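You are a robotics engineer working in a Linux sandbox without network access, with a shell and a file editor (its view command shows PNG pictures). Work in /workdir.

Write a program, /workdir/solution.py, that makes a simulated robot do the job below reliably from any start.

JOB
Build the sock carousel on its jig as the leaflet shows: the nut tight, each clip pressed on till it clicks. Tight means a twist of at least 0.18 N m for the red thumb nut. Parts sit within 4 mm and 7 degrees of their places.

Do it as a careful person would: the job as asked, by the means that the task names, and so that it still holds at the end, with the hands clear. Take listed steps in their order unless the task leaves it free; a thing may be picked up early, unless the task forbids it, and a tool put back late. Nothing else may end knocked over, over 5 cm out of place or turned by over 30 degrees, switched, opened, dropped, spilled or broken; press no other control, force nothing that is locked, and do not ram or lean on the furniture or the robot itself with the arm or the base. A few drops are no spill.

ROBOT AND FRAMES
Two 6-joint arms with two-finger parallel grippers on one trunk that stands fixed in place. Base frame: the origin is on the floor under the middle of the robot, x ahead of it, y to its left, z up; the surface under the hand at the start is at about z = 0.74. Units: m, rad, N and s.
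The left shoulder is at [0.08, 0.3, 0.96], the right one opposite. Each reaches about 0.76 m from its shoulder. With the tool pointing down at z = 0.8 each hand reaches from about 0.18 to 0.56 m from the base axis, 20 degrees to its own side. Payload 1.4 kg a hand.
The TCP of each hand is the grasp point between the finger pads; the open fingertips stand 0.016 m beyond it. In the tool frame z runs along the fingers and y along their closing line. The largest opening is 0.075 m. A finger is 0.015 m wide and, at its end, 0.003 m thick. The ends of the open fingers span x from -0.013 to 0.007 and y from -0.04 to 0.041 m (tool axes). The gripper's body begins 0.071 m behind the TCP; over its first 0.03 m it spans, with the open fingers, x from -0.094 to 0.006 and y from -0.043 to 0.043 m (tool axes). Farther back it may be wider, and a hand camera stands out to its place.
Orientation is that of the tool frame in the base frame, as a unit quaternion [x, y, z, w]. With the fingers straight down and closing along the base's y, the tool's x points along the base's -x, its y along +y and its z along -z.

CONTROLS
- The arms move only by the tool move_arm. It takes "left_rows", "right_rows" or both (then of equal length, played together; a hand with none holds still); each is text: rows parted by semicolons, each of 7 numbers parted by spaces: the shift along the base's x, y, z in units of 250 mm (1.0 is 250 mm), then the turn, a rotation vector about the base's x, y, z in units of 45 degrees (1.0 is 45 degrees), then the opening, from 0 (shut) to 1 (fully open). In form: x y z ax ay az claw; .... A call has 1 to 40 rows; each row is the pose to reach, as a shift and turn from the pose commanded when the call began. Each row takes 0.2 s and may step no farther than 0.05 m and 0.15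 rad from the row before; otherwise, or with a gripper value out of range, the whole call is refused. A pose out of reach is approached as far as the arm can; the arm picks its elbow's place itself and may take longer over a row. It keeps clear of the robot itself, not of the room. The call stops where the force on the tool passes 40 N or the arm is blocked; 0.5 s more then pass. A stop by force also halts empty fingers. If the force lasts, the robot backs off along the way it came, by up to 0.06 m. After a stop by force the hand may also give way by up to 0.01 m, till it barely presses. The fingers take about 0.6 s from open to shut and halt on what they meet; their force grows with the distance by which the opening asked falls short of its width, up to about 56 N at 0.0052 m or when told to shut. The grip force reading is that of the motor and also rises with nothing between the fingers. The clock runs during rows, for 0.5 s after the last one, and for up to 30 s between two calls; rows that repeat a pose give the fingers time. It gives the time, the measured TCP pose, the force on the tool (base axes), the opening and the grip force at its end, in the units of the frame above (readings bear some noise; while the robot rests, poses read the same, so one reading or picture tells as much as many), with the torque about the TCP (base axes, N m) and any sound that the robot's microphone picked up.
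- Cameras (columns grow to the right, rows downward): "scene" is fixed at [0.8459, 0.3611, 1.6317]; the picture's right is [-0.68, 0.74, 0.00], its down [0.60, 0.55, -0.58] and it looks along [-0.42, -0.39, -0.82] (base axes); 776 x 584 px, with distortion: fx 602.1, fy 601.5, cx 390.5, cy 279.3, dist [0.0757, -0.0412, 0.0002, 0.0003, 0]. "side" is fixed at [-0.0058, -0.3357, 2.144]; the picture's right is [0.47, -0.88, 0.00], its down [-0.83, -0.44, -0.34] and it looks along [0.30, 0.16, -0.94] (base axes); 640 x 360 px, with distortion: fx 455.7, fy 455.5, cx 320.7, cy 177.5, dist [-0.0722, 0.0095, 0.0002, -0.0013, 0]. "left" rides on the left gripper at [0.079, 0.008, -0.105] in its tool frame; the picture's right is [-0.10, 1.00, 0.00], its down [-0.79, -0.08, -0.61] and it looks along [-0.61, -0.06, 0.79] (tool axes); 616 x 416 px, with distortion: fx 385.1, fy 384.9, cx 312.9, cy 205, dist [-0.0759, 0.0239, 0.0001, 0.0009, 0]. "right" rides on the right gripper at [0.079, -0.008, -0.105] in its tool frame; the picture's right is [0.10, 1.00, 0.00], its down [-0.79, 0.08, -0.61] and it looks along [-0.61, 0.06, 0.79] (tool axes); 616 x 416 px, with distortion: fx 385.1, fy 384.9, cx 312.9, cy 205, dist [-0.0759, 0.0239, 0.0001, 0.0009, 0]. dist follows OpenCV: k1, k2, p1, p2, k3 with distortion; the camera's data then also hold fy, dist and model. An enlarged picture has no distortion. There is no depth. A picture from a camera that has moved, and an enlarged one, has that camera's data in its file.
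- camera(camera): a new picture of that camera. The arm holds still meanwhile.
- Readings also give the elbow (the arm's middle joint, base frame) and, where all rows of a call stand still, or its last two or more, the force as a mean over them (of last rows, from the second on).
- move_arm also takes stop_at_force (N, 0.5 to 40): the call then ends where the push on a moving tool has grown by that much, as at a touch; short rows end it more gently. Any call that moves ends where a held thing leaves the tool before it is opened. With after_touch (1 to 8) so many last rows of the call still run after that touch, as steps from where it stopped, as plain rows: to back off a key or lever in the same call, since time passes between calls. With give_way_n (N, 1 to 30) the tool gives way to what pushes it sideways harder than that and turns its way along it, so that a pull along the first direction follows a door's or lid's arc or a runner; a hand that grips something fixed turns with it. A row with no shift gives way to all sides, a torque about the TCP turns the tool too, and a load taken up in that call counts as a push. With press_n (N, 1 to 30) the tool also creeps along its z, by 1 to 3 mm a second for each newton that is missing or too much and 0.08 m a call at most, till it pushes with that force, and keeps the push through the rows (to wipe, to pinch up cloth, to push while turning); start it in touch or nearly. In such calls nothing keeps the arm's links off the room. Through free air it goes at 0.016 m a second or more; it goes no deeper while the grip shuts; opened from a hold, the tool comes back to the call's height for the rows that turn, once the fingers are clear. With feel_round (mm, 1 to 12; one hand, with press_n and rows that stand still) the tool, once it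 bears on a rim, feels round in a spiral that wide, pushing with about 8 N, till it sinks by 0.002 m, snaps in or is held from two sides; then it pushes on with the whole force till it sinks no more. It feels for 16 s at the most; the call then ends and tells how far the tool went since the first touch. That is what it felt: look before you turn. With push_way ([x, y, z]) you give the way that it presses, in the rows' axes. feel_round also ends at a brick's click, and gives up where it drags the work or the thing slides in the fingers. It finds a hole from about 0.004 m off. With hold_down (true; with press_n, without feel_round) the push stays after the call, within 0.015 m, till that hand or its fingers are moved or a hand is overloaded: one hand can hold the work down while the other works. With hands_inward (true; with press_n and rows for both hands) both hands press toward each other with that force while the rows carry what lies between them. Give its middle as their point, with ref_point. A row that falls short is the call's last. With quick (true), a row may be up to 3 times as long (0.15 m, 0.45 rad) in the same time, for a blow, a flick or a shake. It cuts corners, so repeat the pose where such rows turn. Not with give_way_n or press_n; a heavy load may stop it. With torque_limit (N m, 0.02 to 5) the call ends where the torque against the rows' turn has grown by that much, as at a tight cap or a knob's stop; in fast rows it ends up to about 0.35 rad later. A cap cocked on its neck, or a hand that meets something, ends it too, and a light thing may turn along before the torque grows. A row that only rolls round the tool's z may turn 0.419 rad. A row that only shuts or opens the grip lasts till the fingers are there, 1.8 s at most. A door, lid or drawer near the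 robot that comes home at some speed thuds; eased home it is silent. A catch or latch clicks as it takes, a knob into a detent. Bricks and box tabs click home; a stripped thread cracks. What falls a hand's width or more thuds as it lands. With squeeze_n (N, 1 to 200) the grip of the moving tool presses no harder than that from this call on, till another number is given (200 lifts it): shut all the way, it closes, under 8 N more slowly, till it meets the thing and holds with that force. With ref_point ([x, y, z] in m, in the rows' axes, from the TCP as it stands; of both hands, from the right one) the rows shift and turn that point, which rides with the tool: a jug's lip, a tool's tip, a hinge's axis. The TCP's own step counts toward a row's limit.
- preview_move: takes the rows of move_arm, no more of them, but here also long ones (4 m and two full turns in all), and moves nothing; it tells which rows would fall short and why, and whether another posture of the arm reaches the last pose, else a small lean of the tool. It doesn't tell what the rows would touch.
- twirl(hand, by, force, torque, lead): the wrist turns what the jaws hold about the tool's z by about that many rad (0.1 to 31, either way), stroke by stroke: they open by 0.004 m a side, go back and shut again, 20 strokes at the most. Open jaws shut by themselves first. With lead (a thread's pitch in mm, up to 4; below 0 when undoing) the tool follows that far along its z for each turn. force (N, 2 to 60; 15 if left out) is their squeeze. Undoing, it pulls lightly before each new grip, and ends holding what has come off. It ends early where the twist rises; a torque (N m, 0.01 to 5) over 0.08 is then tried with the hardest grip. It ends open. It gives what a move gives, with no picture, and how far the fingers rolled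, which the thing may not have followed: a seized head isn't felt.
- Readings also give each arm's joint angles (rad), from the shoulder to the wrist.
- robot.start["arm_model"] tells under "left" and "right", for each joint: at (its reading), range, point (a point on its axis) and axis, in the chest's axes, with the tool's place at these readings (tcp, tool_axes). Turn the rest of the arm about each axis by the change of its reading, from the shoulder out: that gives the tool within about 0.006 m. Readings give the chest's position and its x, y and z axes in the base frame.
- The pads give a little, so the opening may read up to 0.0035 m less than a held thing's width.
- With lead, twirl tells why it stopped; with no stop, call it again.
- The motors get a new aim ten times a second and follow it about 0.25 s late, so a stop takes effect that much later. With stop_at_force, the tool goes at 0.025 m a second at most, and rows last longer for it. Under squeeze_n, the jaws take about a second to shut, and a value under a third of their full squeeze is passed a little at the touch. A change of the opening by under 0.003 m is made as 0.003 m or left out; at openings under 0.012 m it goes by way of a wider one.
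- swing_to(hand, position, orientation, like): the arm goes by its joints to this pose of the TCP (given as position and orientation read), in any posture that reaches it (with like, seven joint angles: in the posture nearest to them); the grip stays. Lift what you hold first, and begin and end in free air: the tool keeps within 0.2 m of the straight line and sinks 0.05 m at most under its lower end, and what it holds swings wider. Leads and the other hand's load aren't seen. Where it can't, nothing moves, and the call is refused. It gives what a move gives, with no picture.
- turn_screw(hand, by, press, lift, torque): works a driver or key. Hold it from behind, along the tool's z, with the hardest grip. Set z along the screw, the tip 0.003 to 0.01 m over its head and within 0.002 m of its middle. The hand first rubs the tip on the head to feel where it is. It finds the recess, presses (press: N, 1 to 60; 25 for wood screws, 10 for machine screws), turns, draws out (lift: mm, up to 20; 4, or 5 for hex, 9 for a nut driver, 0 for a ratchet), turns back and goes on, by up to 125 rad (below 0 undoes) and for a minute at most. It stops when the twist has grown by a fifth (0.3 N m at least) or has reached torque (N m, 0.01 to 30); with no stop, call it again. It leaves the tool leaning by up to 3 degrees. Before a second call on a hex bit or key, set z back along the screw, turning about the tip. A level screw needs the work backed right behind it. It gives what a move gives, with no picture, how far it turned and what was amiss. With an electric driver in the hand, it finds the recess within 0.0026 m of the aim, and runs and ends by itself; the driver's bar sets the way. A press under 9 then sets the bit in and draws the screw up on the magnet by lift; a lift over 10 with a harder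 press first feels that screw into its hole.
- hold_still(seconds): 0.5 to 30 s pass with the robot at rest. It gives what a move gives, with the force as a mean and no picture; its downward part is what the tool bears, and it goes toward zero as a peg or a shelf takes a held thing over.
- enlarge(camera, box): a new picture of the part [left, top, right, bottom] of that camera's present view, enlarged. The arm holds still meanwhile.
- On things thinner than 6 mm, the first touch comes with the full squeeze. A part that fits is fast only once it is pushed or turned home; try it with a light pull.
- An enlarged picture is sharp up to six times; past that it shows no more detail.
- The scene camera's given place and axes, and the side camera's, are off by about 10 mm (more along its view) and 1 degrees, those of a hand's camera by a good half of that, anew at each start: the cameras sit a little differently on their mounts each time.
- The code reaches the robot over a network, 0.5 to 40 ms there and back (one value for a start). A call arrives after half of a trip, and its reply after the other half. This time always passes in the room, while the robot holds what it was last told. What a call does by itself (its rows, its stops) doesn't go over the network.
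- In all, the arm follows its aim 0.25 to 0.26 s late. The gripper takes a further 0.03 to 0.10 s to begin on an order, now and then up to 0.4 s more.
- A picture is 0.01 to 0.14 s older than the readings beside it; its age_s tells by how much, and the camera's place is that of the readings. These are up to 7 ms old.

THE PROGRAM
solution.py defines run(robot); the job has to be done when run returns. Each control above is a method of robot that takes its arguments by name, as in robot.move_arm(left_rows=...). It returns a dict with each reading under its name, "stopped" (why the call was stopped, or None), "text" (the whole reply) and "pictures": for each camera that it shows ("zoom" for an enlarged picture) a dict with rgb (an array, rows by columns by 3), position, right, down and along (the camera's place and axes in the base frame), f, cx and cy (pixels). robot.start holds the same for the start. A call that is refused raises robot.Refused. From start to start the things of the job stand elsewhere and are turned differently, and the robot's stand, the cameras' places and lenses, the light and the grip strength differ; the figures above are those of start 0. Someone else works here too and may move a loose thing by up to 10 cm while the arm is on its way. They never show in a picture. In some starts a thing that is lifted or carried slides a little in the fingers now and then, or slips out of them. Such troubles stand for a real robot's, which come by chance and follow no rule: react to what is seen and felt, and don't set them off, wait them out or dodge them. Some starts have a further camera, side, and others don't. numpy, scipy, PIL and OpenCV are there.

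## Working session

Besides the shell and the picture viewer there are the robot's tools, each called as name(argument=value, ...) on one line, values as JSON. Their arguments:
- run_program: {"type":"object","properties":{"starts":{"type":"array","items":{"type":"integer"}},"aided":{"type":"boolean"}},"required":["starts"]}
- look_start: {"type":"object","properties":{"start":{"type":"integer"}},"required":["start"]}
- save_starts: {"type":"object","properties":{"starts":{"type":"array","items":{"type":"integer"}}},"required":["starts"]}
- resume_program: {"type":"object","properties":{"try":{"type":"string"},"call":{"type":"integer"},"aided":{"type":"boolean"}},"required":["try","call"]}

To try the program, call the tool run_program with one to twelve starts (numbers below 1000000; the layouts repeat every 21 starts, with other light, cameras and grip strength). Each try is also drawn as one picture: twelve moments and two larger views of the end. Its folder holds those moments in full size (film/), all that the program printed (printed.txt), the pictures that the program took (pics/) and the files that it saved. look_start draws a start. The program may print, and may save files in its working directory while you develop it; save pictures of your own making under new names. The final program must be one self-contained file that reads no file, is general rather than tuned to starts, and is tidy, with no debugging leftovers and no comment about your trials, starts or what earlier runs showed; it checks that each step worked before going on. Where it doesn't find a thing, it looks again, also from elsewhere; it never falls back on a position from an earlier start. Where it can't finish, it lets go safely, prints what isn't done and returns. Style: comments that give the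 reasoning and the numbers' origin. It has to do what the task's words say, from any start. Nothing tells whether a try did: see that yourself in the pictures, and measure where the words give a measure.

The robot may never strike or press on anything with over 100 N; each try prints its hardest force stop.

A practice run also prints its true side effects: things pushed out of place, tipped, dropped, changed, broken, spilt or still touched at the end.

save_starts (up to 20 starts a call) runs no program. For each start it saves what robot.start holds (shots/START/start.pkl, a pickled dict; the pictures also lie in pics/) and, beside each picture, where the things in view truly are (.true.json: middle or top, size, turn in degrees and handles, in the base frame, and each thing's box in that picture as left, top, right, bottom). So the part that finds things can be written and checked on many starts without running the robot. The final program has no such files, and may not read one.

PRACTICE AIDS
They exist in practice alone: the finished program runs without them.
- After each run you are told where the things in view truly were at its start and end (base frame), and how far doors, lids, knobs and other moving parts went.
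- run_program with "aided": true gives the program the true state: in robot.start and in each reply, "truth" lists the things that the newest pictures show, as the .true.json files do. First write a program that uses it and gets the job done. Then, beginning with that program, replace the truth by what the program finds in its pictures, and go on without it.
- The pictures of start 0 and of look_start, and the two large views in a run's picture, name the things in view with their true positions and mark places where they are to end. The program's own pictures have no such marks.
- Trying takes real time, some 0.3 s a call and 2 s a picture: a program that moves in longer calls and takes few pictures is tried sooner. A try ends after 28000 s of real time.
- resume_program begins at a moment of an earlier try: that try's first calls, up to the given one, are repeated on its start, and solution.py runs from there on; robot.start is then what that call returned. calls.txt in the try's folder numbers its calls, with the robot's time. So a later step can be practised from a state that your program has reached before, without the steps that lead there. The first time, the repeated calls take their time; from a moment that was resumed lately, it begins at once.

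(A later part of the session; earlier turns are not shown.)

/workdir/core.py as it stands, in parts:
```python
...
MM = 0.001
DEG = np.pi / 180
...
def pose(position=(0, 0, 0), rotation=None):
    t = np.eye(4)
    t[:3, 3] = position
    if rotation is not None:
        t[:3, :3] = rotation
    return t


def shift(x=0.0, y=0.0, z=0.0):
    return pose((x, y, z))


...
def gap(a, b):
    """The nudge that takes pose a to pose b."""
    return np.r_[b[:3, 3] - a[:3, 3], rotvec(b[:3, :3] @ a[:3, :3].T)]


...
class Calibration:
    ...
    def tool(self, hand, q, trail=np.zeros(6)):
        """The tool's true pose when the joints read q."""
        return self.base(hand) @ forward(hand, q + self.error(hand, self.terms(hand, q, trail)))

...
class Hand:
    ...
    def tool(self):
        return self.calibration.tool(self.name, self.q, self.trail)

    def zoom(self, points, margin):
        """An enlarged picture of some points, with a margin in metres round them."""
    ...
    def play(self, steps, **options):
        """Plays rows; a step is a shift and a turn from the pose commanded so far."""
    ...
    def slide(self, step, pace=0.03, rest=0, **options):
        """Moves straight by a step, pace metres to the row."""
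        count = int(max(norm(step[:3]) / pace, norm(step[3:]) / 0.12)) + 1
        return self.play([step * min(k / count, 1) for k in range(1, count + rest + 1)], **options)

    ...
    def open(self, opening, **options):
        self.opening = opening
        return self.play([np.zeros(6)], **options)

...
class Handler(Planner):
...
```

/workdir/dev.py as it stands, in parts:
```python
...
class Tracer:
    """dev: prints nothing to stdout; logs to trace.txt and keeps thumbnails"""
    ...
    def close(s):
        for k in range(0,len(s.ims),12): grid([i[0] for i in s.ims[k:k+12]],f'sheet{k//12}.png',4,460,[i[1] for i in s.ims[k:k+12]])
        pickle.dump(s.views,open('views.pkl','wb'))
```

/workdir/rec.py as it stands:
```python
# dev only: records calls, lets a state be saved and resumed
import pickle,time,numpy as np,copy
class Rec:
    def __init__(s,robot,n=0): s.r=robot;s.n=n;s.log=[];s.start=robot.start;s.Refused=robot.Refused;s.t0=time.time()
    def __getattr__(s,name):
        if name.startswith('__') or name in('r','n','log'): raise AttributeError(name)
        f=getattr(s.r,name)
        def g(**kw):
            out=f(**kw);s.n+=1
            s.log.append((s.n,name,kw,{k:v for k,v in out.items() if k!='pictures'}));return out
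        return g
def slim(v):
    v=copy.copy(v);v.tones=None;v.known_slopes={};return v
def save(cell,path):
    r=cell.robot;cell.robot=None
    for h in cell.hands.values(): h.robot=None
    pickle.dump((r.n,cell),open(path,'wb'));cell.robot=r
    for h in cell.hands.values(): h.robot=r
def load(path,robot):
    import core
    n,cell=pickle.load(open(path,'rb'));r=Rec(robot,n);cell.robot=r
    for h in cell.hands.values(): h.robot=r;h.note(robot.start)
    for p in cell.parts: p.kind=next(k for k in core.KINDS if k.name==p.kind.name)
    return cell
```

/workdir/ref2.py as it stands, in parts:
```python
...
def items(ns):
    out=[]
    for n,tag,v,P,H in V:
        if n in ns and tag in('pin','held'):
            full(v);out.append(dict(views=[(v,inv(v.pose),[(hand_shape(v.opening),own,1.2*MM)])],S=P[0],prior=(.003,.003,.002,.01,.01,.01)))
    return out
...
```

```bash
cd /workdir && cat runs/019_start2/trace.txt | grep -v pic | cut -c1-220
```

```text
334 after
336 plan blue clip False 0.0263 right 12 [-10.98   0.01  42.31] [-0.16  0.   -0.99] 0.0311 [442.19 -30.42 820.  ]
339 pin [0.63 0.37 0.39 0.26]
343 take [-0.12 -1.42 -0.35 -1.27  0.01  5.84] 0.014 59.3 [-0.6, -1.2, 0.9]
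347 held 0.57 [ 0.64 -0.66  2.06  0.45 -1.86 -0.44]
350 set [ 0.78  0.43  0.83  0.3  -0.87  0.25] [-0.4, 0.1, 1.6]
352 plan blue clip True 0.0132 right -12 [ 0.    1.59 37.89] [-0.    0.98 -0.21] 0.0311 [402.51 -67.32 831.2 ]
355 pin [0.37 0.35]
359 take [ 0.63  1.29  1.94  2.68 -4.2  -2.5 ] 0.014 58.9 [-0.8, -0.8, 0.0]
363 held 0.42 [ 0.49 -0.15  0.24 -0.53  0.09 -0.9 ]
363 target [0.   0.25 0.   0.   0.27 0.   0.01 0.   0.  ] [  0  56   0   0 271   0  42   0   0] [-0.41  2.38  0.36] False
363 aimed [-0.21 -0.81 18.61  0.55  0.15  0.7 ] [0.1 0.8 0.1] [-0.05  0.01 -0.01] 13.7 
364 tap [ 0.61 -0.38 11.38  0.84 -0.27  0.7 ] [0.8 0.3 5. ] [-0.01  0.01 -0.01] 13.7 , 1.0]]
366 push [ 0.71 -0.27 11.13  0.85 -0.28  0.68] [0.7 0.9 6.5] [-0.04  0.1  -0.02] 13.7 , 1.0]]
367 push [ 0.98 -0.2  11.07  0.88 -0.37  0.67] [1.2 1.  7.4] [-0.07  0.09 -0.02] 13.7 , 1.0]]
368 push [ 1.09  0.01 10.94  0.99 -0.47  0.69] [1.8 1.  8.6] [-0.02  0.09  0.  ] 13.7 , 1.0]]
369 push [ 1.24 -0.05 10.76  1.21 -0.88  0.7 ] [1.3 0.2 9.9] [-0.06  0.11  0.04] 13.7 , 1.0]]
371 push [ 1.55  0.16 10.68  1.22 -0.89  0.71] [-0.2  0.1  9.4] [-0.05  0.12  0.  ] 13.7 , 1.0]]
372 push [ 1.78  0.35 10.27  1.31 -1.    0.84] [-0.4  0.2 11.5] [-0.08  0.1   0.  ] 13.7 , 1.0]]
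373 push [ 1.97  0.4  10.08  1.49 -1.31  0.9 ] [-0.8 -0.1 12.8] [-0.05  0.12  0.  ] 13.7 , 1.0]]
374 push [ 2.21  0.69  9.99  1.59 -1.41  0.92] [-0.4  0.5 13.9] [-0.04  0.2   0.  ] 13.7 , 1.0]]
376 push [ 2.35  0.78  9.94  1.6  -1.42  0.92] [-1.2 -0.3 15.3] [-0.03  0.2   0.01] 13.7 , 1.0]]
377 push [ 2.56  0.96  9.8   1.74 -1.62  0.95] [-2.   0.7 16.9] [-0.04  0.18 -0.02] 13.7 , 1.0]]
378 push [ 2.93  0.98  9.62  1.96 -2.04  0.93] [-1.5 -0.6 17.2] [-0.05  0.18  0.03] 13.7 , 1.0]]
379 push [ 3.07  1.34  9.56  2.03 -2.05  0.99] [-1.8 -1.3 17.5] [-0.06  0.21 -0.02] 13.7 , 1.0]]
381 ease [ 3.14  1.28 10.43  2.07 -2.15  0.97] [-2.8 -1.6 10. ] [-0.07  0.05  0.05] 13.7 , 1.0]]
384 after
384 plan yellow clip False 1.264 right 24 [ 0.    9.33 15.39] [-0.    0.32 -0.95] 0.0275 [337.19 -33.33 820.  ]
387 pin [0.43 0.38 0.25 0.31]
391 take [ 0.98 -0.12 -3.8   0.98  2.95  0.59] 0.0115 59.2 [-1.3, 0.1, 1.4]
395 held 0.51 [ 1.08 -0.23  1.71 -0.44  0.11  0.23]
398 set [ 0.03 -0.24  0.05 -0.23  0.23  0.03] [-0.1, 0.5, -0.6]
400 plan yellow clip True 0.0 left 0 [-0.5 -0.  33.5] [ 1. -0.  0.] 0.0275 [306.08  92.99 831.2 ]
403 plan yellow clip True 0.0 left 0 [-0.5 -0.  33.5] [ 1. -0.  0.] 0.0275 [306.08  92.99 831.2 ]
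405 plan yellow clip True 0.0 left 0 [-0.5 -0.  33.5] [ 1. -0.  0.] 0.0275 [306.08  92.99 831.2 ]
407 plan yellow clip True 0.0 left 0 [-0.5 -0.  33.5] [ 1. -0.  0.] 0.0275 [306.08  92.99 831.2 ]
409 plan yellow clip True 0.0 left 0 [-0.5 -0.  33.5] [ 1. -0.  0.] 0.0275 [306.08  92.99 831.2 ]
411 plan yellow clip True 0.0 left 0 [-0.5 -0.  33.5] [ 1. -0.  0.] 0.0275 [306.08  92.99 831.2 ]
413 plan yellow clip True 0.0 left 0 [-0.5 -0.  33.5] [ 1. -0.  0.] 0.0275 [306.08  92.99 831.2 ]
```

View /workdir/runs/019_start2/sheet0.png

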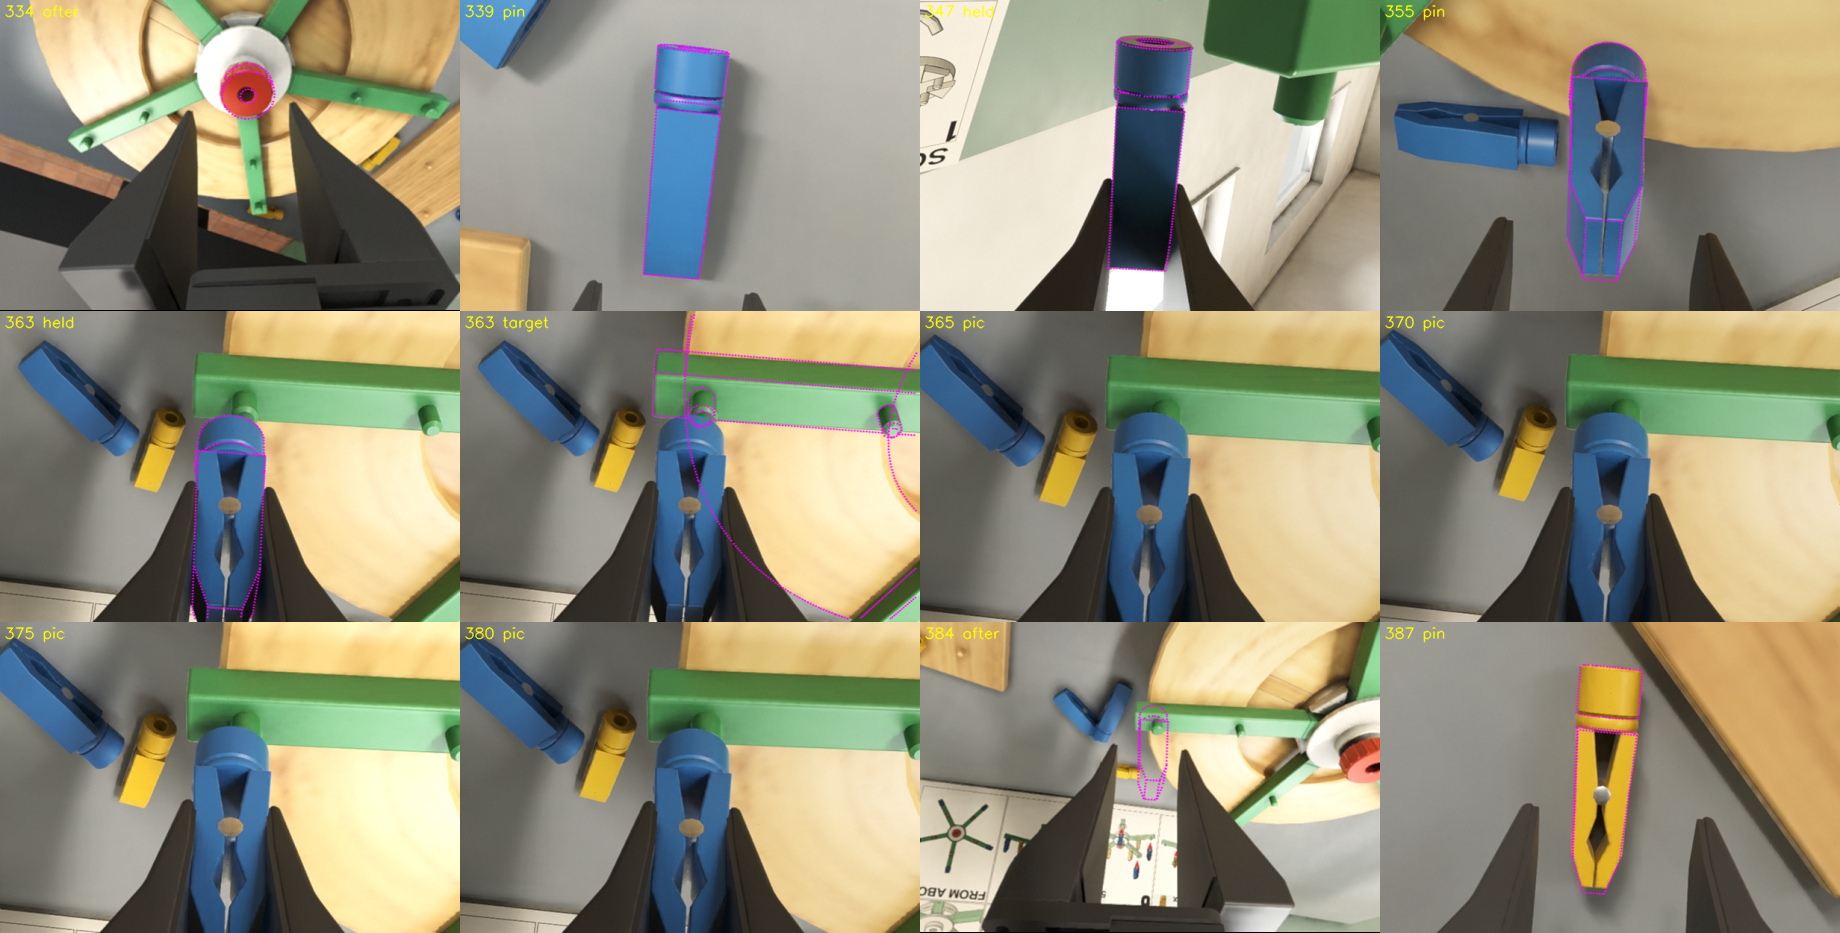

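```bash
cd /workdir && cp runs/019_start2/{blue,tight}.pkl . && cat > solution.py <<'EOF'
import sys,os,time,pickle
os.environ['OMP_NUM_THREADS']='1'
sys.path.insert(0,'/workdir')
from dev import *
import rec
cv2.setNumThreads(1)
def run(robot):
    c=rec.load('/workdir/blue.pkl',robot);c.__class__=Builder;r=c.robot;tr=Tracer();Handler.trace=lambda s,*a:tr(s,*a)
    pl=c.cur;h=pl.hand
    def st(tag): c.trace(tag,None,gap(goal,h.tool@h.grip)/([MM]*3+[DEG]*3),h.force,np.array(h.reply[h.name+'_torque']),round(h.width/MM,1),h.reply['text'][h.reply['text'].index('chest axes'):][70:])
    try:
        goal=pose(np.array([-.41,2.38,.36])*MM)@pl.goal;entry=8.8*MM;top=shift(z=entry)@goal
        bound=gap(top,h.tool@h.grip)[:3];rise=0;sank=False
        for k,spot in enumerate([(0,0),(0,0),(0,0),(1,0),(0,1),(-1,0),(0,-1),(1,1),(-1,1),(-1,-1),(1,-1),(2,0),(0,2),(-2,0),(0,-2)]):
            step=np.r_[np.r_[np.array(spot)*MM,-4*MM]-bound,0,0,0];up=np.r_[0,0,rise,0,0,0]
            h.play([up,up+step*[1,1,0,0,0,0],step,step][0 if rise else 1:]);bound+=step[:3];st('tap');here=gap(top,h.tool@h.grip)
            bound[:2]+=.4*(here[:2]-bound[:2]);rise=11*MM
            if k<4: c.trace('pic',h.zoom(np.array([goal[:3,3]]),22*MM),[])
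            if here[2]<.5*MM: sank=True;break
        for j in range(24):
            if j%6==0: c.trace('pic',h.zoom(np.array([goal[:3,3]]),22*MM),[])
            h.slide(np.r_[0,0,-3*MM,0,0,0],rest=1);st('push')
            if 'click' in h.reply['text'] or h.force[2]>28: break
        c.trace('pic',h.zoom(np.array([goal[:3,3]]),22*MM),[])
    finally:
        tr.close();pickle.dump(r.log,open('log.pkl','wb'))
EOF
```

```text
(no output)
```

resume_program(try="019_start2", call=363)

```text
start 2: the program ran to its end; ended at 560 s after 40 calls; force stops 0; side effects: hk clip large is still touched; picture: runs/020_start2/film.png
truly, at the start (base frame, m): carousel arm middle [0.364, 0.24, 0.75], turned 120.0 degrees; carousel arm middle [0.477, 0.269, 0.75], turned 130.0 degrees; carousel arm middle [0.332, 0.343, 0.75], turned -161.0 degrees; carousel arm middle [0.223, 0.476, 0.75], turned 22.0 degrees; carousel arm middle [0.417, 0.485, 0.75], turned 81.0 degrees; clamp disc middle [0.335, 0.455, 0.746], turned -21.0 degrees; red thumb nut middle [0.636, 0.311, 0.748], turned 156.0 degrees; yellow sock clip middle [0.434, -0.331, 0.747], turned -133.0 degrees; yellow sock clip middle [0.178, -0.096, 0.746], turned 103.0 degrees; yellow sock clip middle [0.504, -0.066, 0.746], turned 2.0 degrees; yellow sock clip middle [0.478, -0.247, 0.758], turned -16.0 degrees; yellow sock clip middle [0.327, -0.152, 0.746], turned 2.0 degrees; blue sock clip middle [0.382, -0.259, 0.76], turned -76.0 degrees; blue sock clip middle [0.316, -0.355, 0.748], turned -64.0 degrees; blue sock clip middle [0.178, -0.334, 0.748], turned 47.0 degrees; blue sock clip middle [0.526, -0.149, 0.748], turned -86.0 degrees
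truly, at the end (base frame, m): carousel arm middle [0.439, 0.052, 0.83], turned 0.0 degrees; carousel arm middle [0.387, 0.123, 0.83], turned 73.0 degrees; carousel arm middle [0.304, 0.095, 0.83], turned 146.0 degrees; carousel arm middle [0.305, 0.008, 0.83], turned -142.0 degrees; carousel arm middle [0.389, -0.018, 0.83], turned -69.0 degrees; clamp disc middle [0.364, 0.052, 0.838], turned -20.0 degrees; red thumb nut middle [0.364, 0.052, 0.852], turned -117.0 degrees; yellow sock clip middle [0.434, -0.331, 0.747], turned -133.0 degrees; yellow sock clip middle [0.178, -0.096, 0.746], turned 103.0 degrees; yellow sock clip middle [0.504, -0.066, 0.746], turned 2.0 degrees; yellow sock clip middle [0.478, -0.247, 0.758], turned -16.0 degrees; blue sock clip middle [0.382, -0.259, 0.76], turned -76.0 degrees; blue sock clip middle [0.316, -0.355, 0.748], turned -64.0 degrees; blue sock clip middle [0.406, -0.063, 0.86], turned -71.0 degrees; blue sock clip middle [0.487, -0.106, 0.748], turned -120.0 degrees; carousel hub middle [0.364, 0.052, 0.804], turned -91.0 degrees
```

```bash
cd /workdir && cat runs/020_start2/trace.txt | grep -v pic | cut -c1-220
```

```text
364 tap [ 1.8  -2.61 11.35  0.94 -0.38  0.64] [1.  0.8 4.4] [0.01 0.03 0.04] 13.7 
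366 tap [ 2.68 -2.1  11.59  0.72 -0.56  0.75] [ 0.1 -0.8  2.2] [ 0.    0.03 -0.02] 13.7 
368 tap [ 1.17 -0.87 11.68  0.67 -0.46  0.94] [0.7 0.2 4.2] [0.   0.03 0.02] 13.7 
370 tap [ 1.07 -0.92 11.64  0.67 -0.46  0.96] [0.6 0.5 3.6] [-0.02  0.08  0.01] 13.7 
372 tap [ 1.05  0.28 11.67  0.66 -0.48  1.02] [-0.2 -0.5  2. ] [-0.03  0.02 -0.02] 13.7 
373 tap [ 0.42  0.32 11.86  0.63 -0.38  1.03] [0.9 0.3 3.7] [-0.02  0.05 -0.01] 13.7 
374 tap [-1.6  -0.76  7.71  0.55 -0.22  1.02] [1.3 0.6 0.8] [0.03 0.03 0.  ] 13.7 
376 push [-1.17 -0.57  5.54  0.6  -0.34  1.04] [0.4 0.1 0.4] [ 0.    0.04 -0.01] 13.7 
377 push [-1.14 -0.54  5.14  0.61 -0.34  1.06] [ 0.3 -0.2  3.4] [0.   0.05 0.  ] 13.7 
378 push [-1.03 -0.48  4.94  0.6  -0.34  1.05] [0.4 0.  5.3] [-0.01  0.04  0.01] 13.7 
379 push [-1.01 -0.46  4.36  0.73 -0.52  1.06] [1.2 0.3 6.9] [-0.03  0.06 -0.01] 13.7 
380 push [-0.73 -0.28  4.18  0.74 -0.54  1.06] [ 1.2 -0.1  8.4] [-0.05  0.09  0.02] 13.7 
381 push [-0.75 -0.34  3.75  0.91 -0.81  1.01] [ 0.1 -0.1  8.6] [-0.03  0.08  0.03] 13.7 
383 push [-0.88  0.04  3.49  0.91 -0.81  1.07] [-0.9 -0.7 10.5] [-0.03  0.07  0.03] 13.7 
384 push [-0.54  0.1   3.45  0.93 -0.92  1.08] [ 0.2  0.7 10.6] [-0.03  0.1  -0.02] 13.7 
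385 push [-0.43  0.38  3.36  1.19 -1.23  1.14] [ 1.3 -0.5 11.6] [-0.02  0.08  0.  ] 13.7 
386 push [-0.2   0.54  3.35  1.2  -1.24  1.14] [ 0.  -0.7 12.9] [-0.05  0.12 -0.02] 13.7 
387 push [-0.06  0.67  3.22  1.2  -1.25  1.1 ] [-1.3 -0.3 13.6] [-0.03  0.11 -0.03] 13.7 
388 push [-0.33  0.39  1.98  1.2  -1.25  1.12] [-0.1 -0.4 15.1] [-0.12  0.12  0.01] 13.7 
heard: snap
390 push [-0.11  0.43  1.72  1.23 -1.35  1.12] [-0.4 -0.9 17.1] [-0.14  0.18  0.03] 13.7 
391 push [ 0.01  0.54  1.68  1.24 -1.35  1.14] [-2.1 -1.  17.2] [-0.16  0.2   0.07] 13.7 
392 push [ 0.3   0.58  1.43  1.27 -1.45  1.15] [-0.6  0.  19. ] [-0.14  0.22  0.06] 13.7 
393 push [ 0.69  0.85  1.57  1.28 -1.47  1.15] [-1.  -1.5 20.7] [-0.16  0.24  0.06] 13.7 
394 push [ 0.68  0.8   1.17  1.43 -1.75  1.2 ] [-1.3 -1.2 21.9] [-0.23  0.31  0.08] 13.7 
395 push [ 0.83  0.92  1.07  1.44 -1.87  1.31] [-1.7 -1.1 22.7] [-0.25  0.37  0.06] 13.7 
397 push [ 1.01  1.18  0.88  1.55 -1.98  1.4 ] [-1.6 -1.7 23.3] [-0.2   0.36  0.05] 13.7 
398 push [ 0.86  1.05  0.88  1.55 -1.98  1.38] [-2.  -1.6 25.4] [-0.24  0.43  0.09] 13.7 
399 push [ 1.04  1.19  0.75  1.55 -1.99  1.45] [-2.6 -2.2 26.5] [-0.27  0.41  0.1 ] 13.7 
400 push [ 1.25  1.25  0.4   1.73 -2.29  1.49] [-3.9 -2.4 27.5] [-0.34  0.48  0.07] 13.7 
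401 push [ 1.85  1.56  0.4   1.74 -2.33  1.53] [-4.3 -2.5 26.6] [-0.31  0.48  0.09] 13.7 
402 push [ 1.09  1.53 -1.75  1.61 -2.24  1.68] [-2.7 -2.7 30.1] [-0.3   0.51  0.16] 13.7 
```

View /workdir/runs/020_start2/sheet0.png

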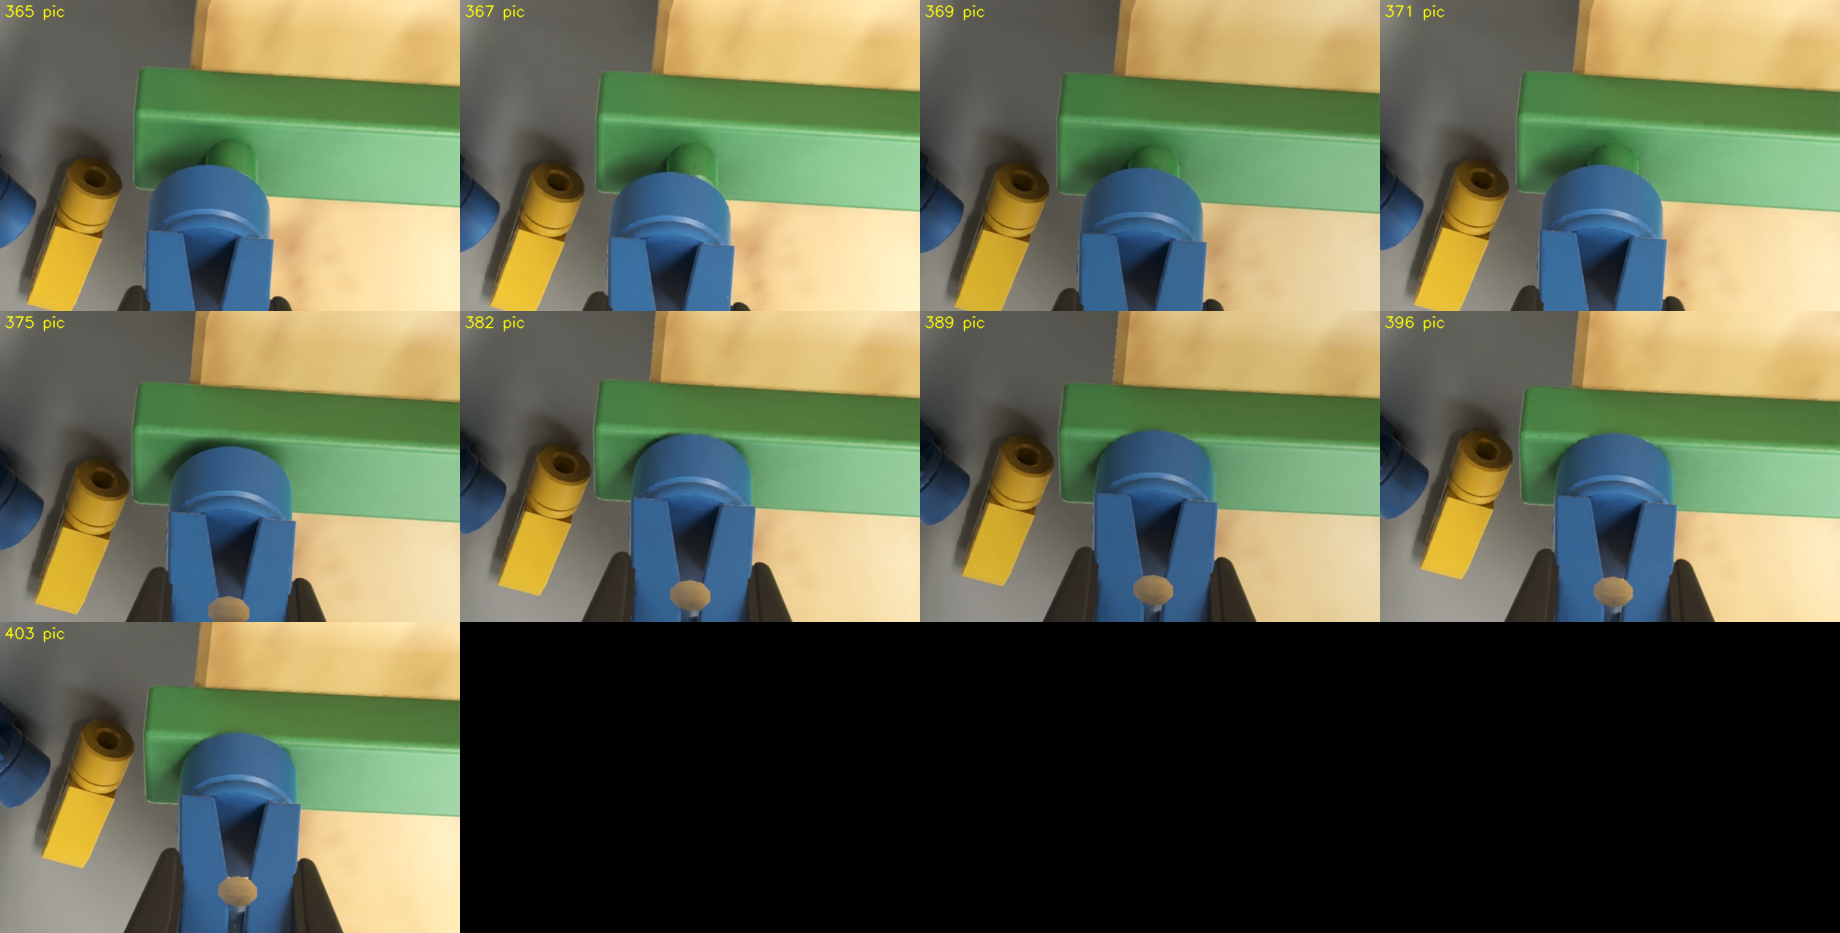

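```bash
cd /workdir
python - <<'EOF'
from PIL import Image
import pickle
im=Image.open('/workdir/runs/015_start2/sheet0.png');w,h=im.size
a=im.crop((0,h*2//3,w,h));b=Image.open('/workdir/runs/015_start2/sheet1.png').crop((0,0,w,h*2//3))
o=Image.new('RGB',(w,a.size[1]+b.size[1]));o.paste(a,(0,0));o.paste(b,(0,a.size[1]));o.save('/workdir/v/a.png')
for n,name,kw,o in pickle.load(open('/workdir/runs/020_start2/log.pkl','rb')):
    if n==388: print({k:v for k,v in o.items() if not k.startswith(('left','right','chest','text'))})
EOF
```

```text
{'stopped': None, 'time': 549.0, 'heard': 'snap'}
```

View /workdir/v/a.png

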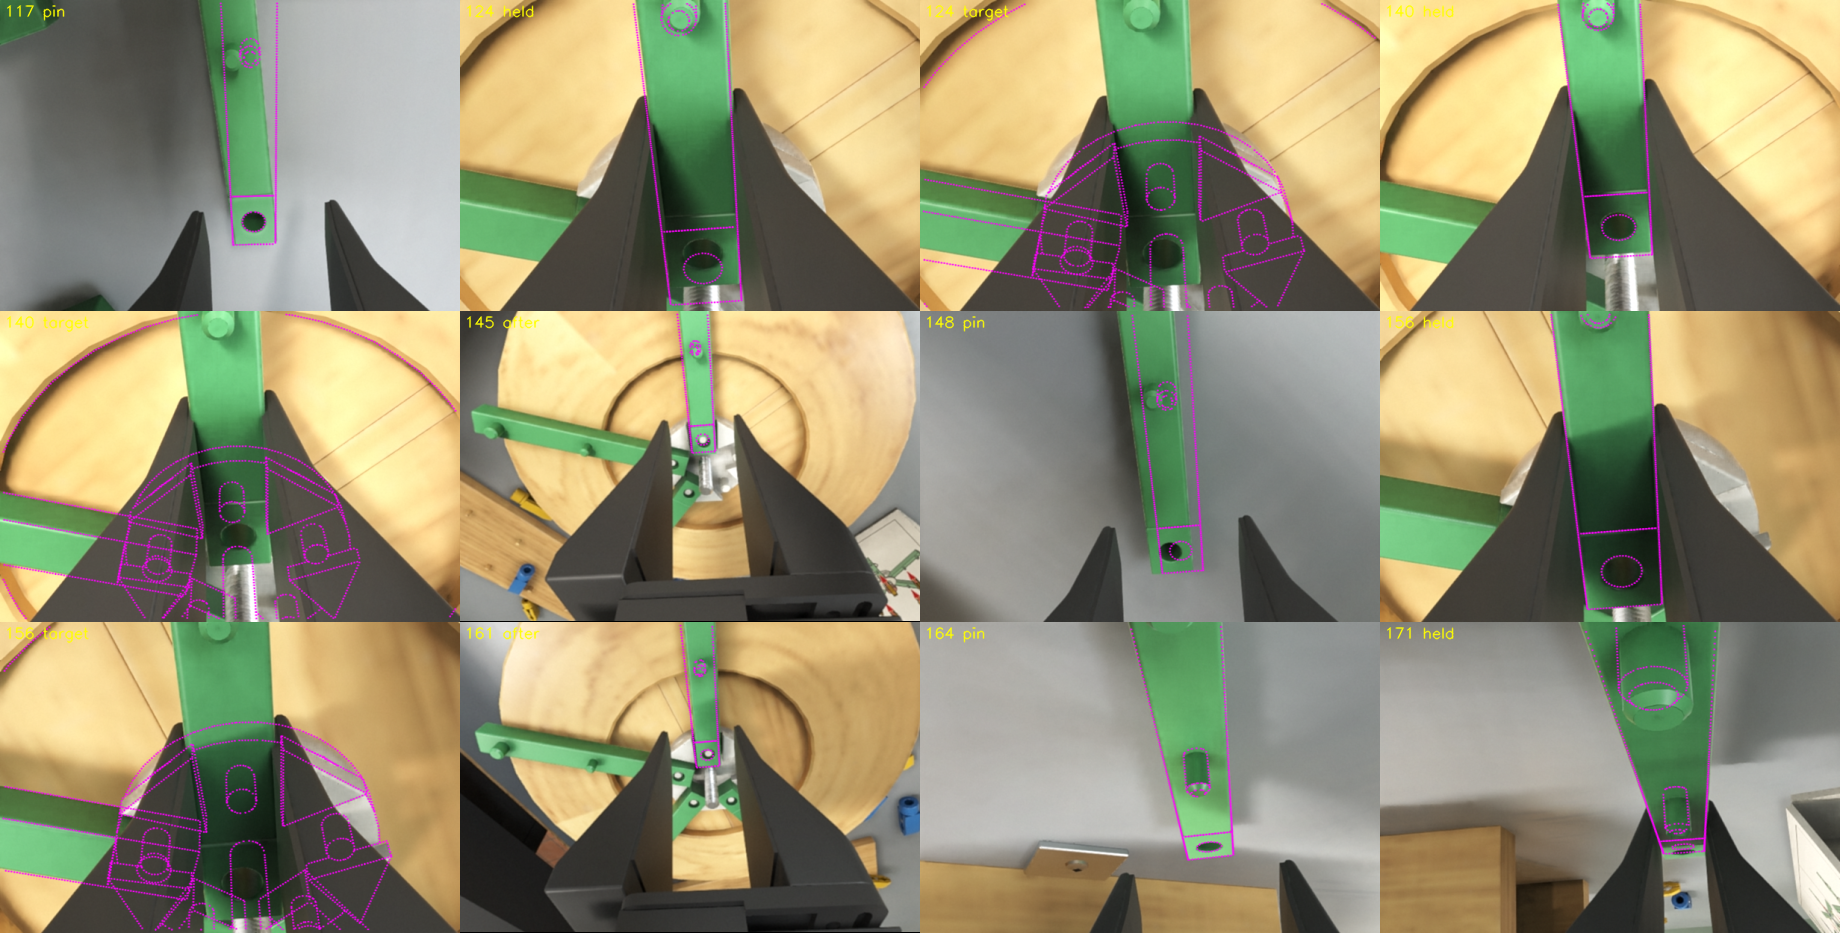

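```bash
cd /workdir; ls; wc -l src/*.py; cat build.py; cat dev.py; cat rec.py
```

```text
G.pkl
__pycache__
alltruth.pkl
arms.pkl
ba1.pkl
ba1.py
ba2.py
ba3.py
blue.pkl
build.py
cal0.pkl
cal1.py
cal2.py
cal8.pkl
core.py
det.py
dev.py
disc.pkl
fing.pkl
fing.py
fing2.py
kin0.py
kin1.pkl
kin1.py
kin2.py
kin3.py
layout.pkl
montage.py
nut.pkl
nut2.pkl
parts.pkl
pics
rec.py
ref1.py
ref2.py
runs
s2.pkl
s2old.pkl
shots
show.py
solution.py
src
start0
stats.py
t.py
tight.pkl
top0.py
v
xl.py
    94 src/10_base.py
    71 src/20_shape.py
   213 src/30_view.py
   219 src/40_arm.py
   140 src/45_things.py
    78 src/50_find.py
    81 src/55_room.py
   133 src/60_hand.py
   249 src/70_cell.py
   206 src/75_parts.py
   168 src/80_plan.py
   199 src/85_handle.py
    75 src/90_build.py
  1926 total
import glob,sys
src=''.join(open(f).read() for f in sorted(glob.glob('/workdir/src/[0-9]*.py')))
open('/workdir/core.py','w').write(src)
from core import *
import pickle
from PIL import Image
np.set_printoptions(precision=3,suppress=True,linewidth=170)
def draw(view,items,scale=1,box=None):
    im=cv2.resize(view.rgb,None,fx=scale,fy=scale,interpolation=cv2.INTER_CUBIC)
    for it in items:
        shape,seen=it[:2];bl=it[2] if len(it)>2 else ();col=it[3] if len(it)>3 else (255,0,255)
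        e=Edges(view,shape,seen,bl,spacing=4/scale)
        for u in (e.uv+.5)*scale-.5: cv2.circle(im,(int(round(u[0]*16)),int(round(u[1]*16))),10,col,-1,cv2.LINE_AA,4)
    if box is not None: im=im[int(box[1]*scale):int(box[3]*scale),int(box[0]*scale):int(box[2]*scale)]
    return im
def grid(ims,out,cols=3,w=None,labels=None):
    if w: ims=[cv2.resize(i,(w,int(i.shape[0]*w/i.shape[1])),interpolation=cv2.INTER_AREA if w<i.shape[1] else cv2.INTER_CUBIC) for i in ims]
    H=max(i.shape[0] for i in ims);W=max(i.shape[1] for i in ims);rows=-(-len(ims)//cols)
    M=np.zeros((rows*H,cols*W,3),np.uint8)
    for k,i in enumerate(ims):
        y,x=k//cols*H,k%cols*W;M[y:y+i.shape[0],x:x+i.shape[1]]=i
        cv2.putText(M,str(labels[k] if labels else k),(x+4,y+16),0,.5,(255,255,0),1,cv2.LINE_AA)
    Image.fromarray(M).save(out)
def loadpic(path):
    import json
    d=json.load(open(path+'.json'));d['rgb']=np.array(Image.open(path+'.png').convert('RGB'));return d
def tcp(r,h): return pose(r[h+'_position'],Rotation.from_quat(r[h+'_orientation']).as_matrix())
def ba(items,make,G,free,iters=4,reach=4,prior=(.004,.004,.01,.06,.06,.06),gsig=2.):
    """items: list of dict(views=[(view,Tcam_from_group,blockers)],S=pose); make(g)->list of shapes' (pieces,marks)"""
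    G=dict(G)
    for it in range(iters):
        defs=make(G);shapes=[Shape(*d) for d in defs]
        def corners(g): return [np.vstack(list(d[0])+[m[0] for m in d[1]]) for d in make(g)]
        c0=corners(G);dc=[[(b-a)/1e-3 for a,b in zip(c0,corners({**G,k:G[k]+1e-3}))] for k in free]
        H=np.eye(len(free))/gsig**2;b=np.zeros(len(free));back=[];sc=[]
        for item in items:
            S=item['S'];A=[];B=[];r=[];w=[]
            for v,T,bl in item['views']:
                for si,sh in enumerate(shapes):
                    e=Edges(v,sh,T@S,bl,3.)
                    if len(e)<8: continue
                    e.search(reach+1);miss,ww=e.match(T@S,max(.8,reach/3));o=e.offsets(T@S)
                    A.append(np.array([e.offsets(T@nudge(S,s))-o for s in np.eye(6)*1e-6]).T*1e6)
                    p0=e.points;cols=[]
                    for d in dc:
                        dd=d[si][sh.edges[e.edge]];e.points=p0+1e-2*(dd[:,0]*(1-e.share[:,None])+dd[:,1]*e.share[:,None]);cols.append((e.offsets(T@S)-o)*100)
                    B.append(np.array(cols).T);r.append(miss);w.append(ww)
            A,B,r,w=np.vstack(A),np.vstack(B),np.concatenate(r),np.concatenate(w);item['score']=w.mean();sc.append(w.mean())
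            Hi=np.linalg.inv(A.T@(A*w[:,None])+np.diag(np.array(item.get('prior',prior))**-2.));AB=A.T@(B*w[:,None]);ar=A.T@(r*w)
            H+=B.T@(B*w[:,None])-AB.T@Hi@AB;b+=B.T@(r*w)-AB.T@Hi@ar;back.append((Hi,AB,ar))
        d=np.linalg.solve(H,b)
        for k,x in zip(free,d): G[k]+=x
        for item,(Hi,AB,ar) in zip(items,back): item['S']=nudge(item['S'],Hi@(ar-AB@d))
    print('score',np.round(np.mean(sc),3),{k:round(float(v),2) for k,v in G.items()})
    return G
def full(v):
    r,g,b=np.log(cv2.GaussianBlur(v.rgb.astype(np.float32),(0,0),0.8)+12).transpose(2,0,1)
    v.tones=np.dstack([(r+g+b)/3,1.2*(r-g),0.9*(r+g)/2-0.9*b]);v.known_slopes={};return v
class Tracer:
    """dev: prints nothing to stdout; logs to trace.txt and keeps thumbnails"""
    def __init__(s): s.ims=[];s.views=[];s.f=open('trace.txt','w')
    def __call__(s,cell,tag,view,*a):
        n=getattr(cell.robot,'n',0)
        if view is not None:
            things,a=a[0],a[1:]
            im=draw(view,[(sh,inv(view.pose)@p) for sh,p in things]);s.ims.append((im,f'{n} {tag}'))
            import rec;s.views.append((n,tag,rec.slim(view),[p for sh,p in things],{h.name:(h.grip,h.held and h.held.kind.name) for h in cell.hands.values()}))
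        print(n,tag,*[np.round(x,2) if isinstance(x,np.ndarray) else round(x,4) if isinstance(x,float) else x for x in a],file=s.f,flush=True)
    def close(s):
        for k in range(0,len(s.ims),12): grid([i[0] for i in s.ims[k:k+12]],f'sheet{k//12}.png',4,460,[i[1] for i in s.ims[k:k+12]])
        pickle.dump(s.views,open('views.pkl','wb'))
# dev only: records calls, lets a state be saved and resumed
import pickle,time,numpy as np,copy
class Rec:
    def __init__(s,robot,n=0): s.r=robot;s.n=n;s.log=[];s.start=robot.start;s.Refused=robot.Refused;s.t0=time.time()
    def __getattr__(s,name):
        if name.startswith('__') or name in('r','n','log'): raise AttributeError(name)
        f=getattr(s.r,name)
        def g(**kw):
            out=f(**kw);s.n+=1
            s.log.append((s.n,name,kw,{k:v for k,v in out.items() if k!='pictures'}));return out
        return g
def slim(v):
    v=copy.copy(v);v.tones=None;v.known_slopes={};return v
def save(cell,path):
    r=cell.robot;cell.robot=None
    for h in cell.hands.values(): h.robot=None
    pickle.dump((r.n,cell),open(path,'wb'));cell.robot=r
    for h in cell.hands.values(): h.robot=r
def load(path,robot):
    import core
    n,cell=pickle.load(open(path,'rb'));r=Rec(robot,n);cell.robot=r
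    for h in cell.hands.values(): h.robot=r;h.note(robot.start)
    for p in cell.parts: p.kind=next(k for k in core.KINDS if k.name==p.kind.name)
    return cell
```

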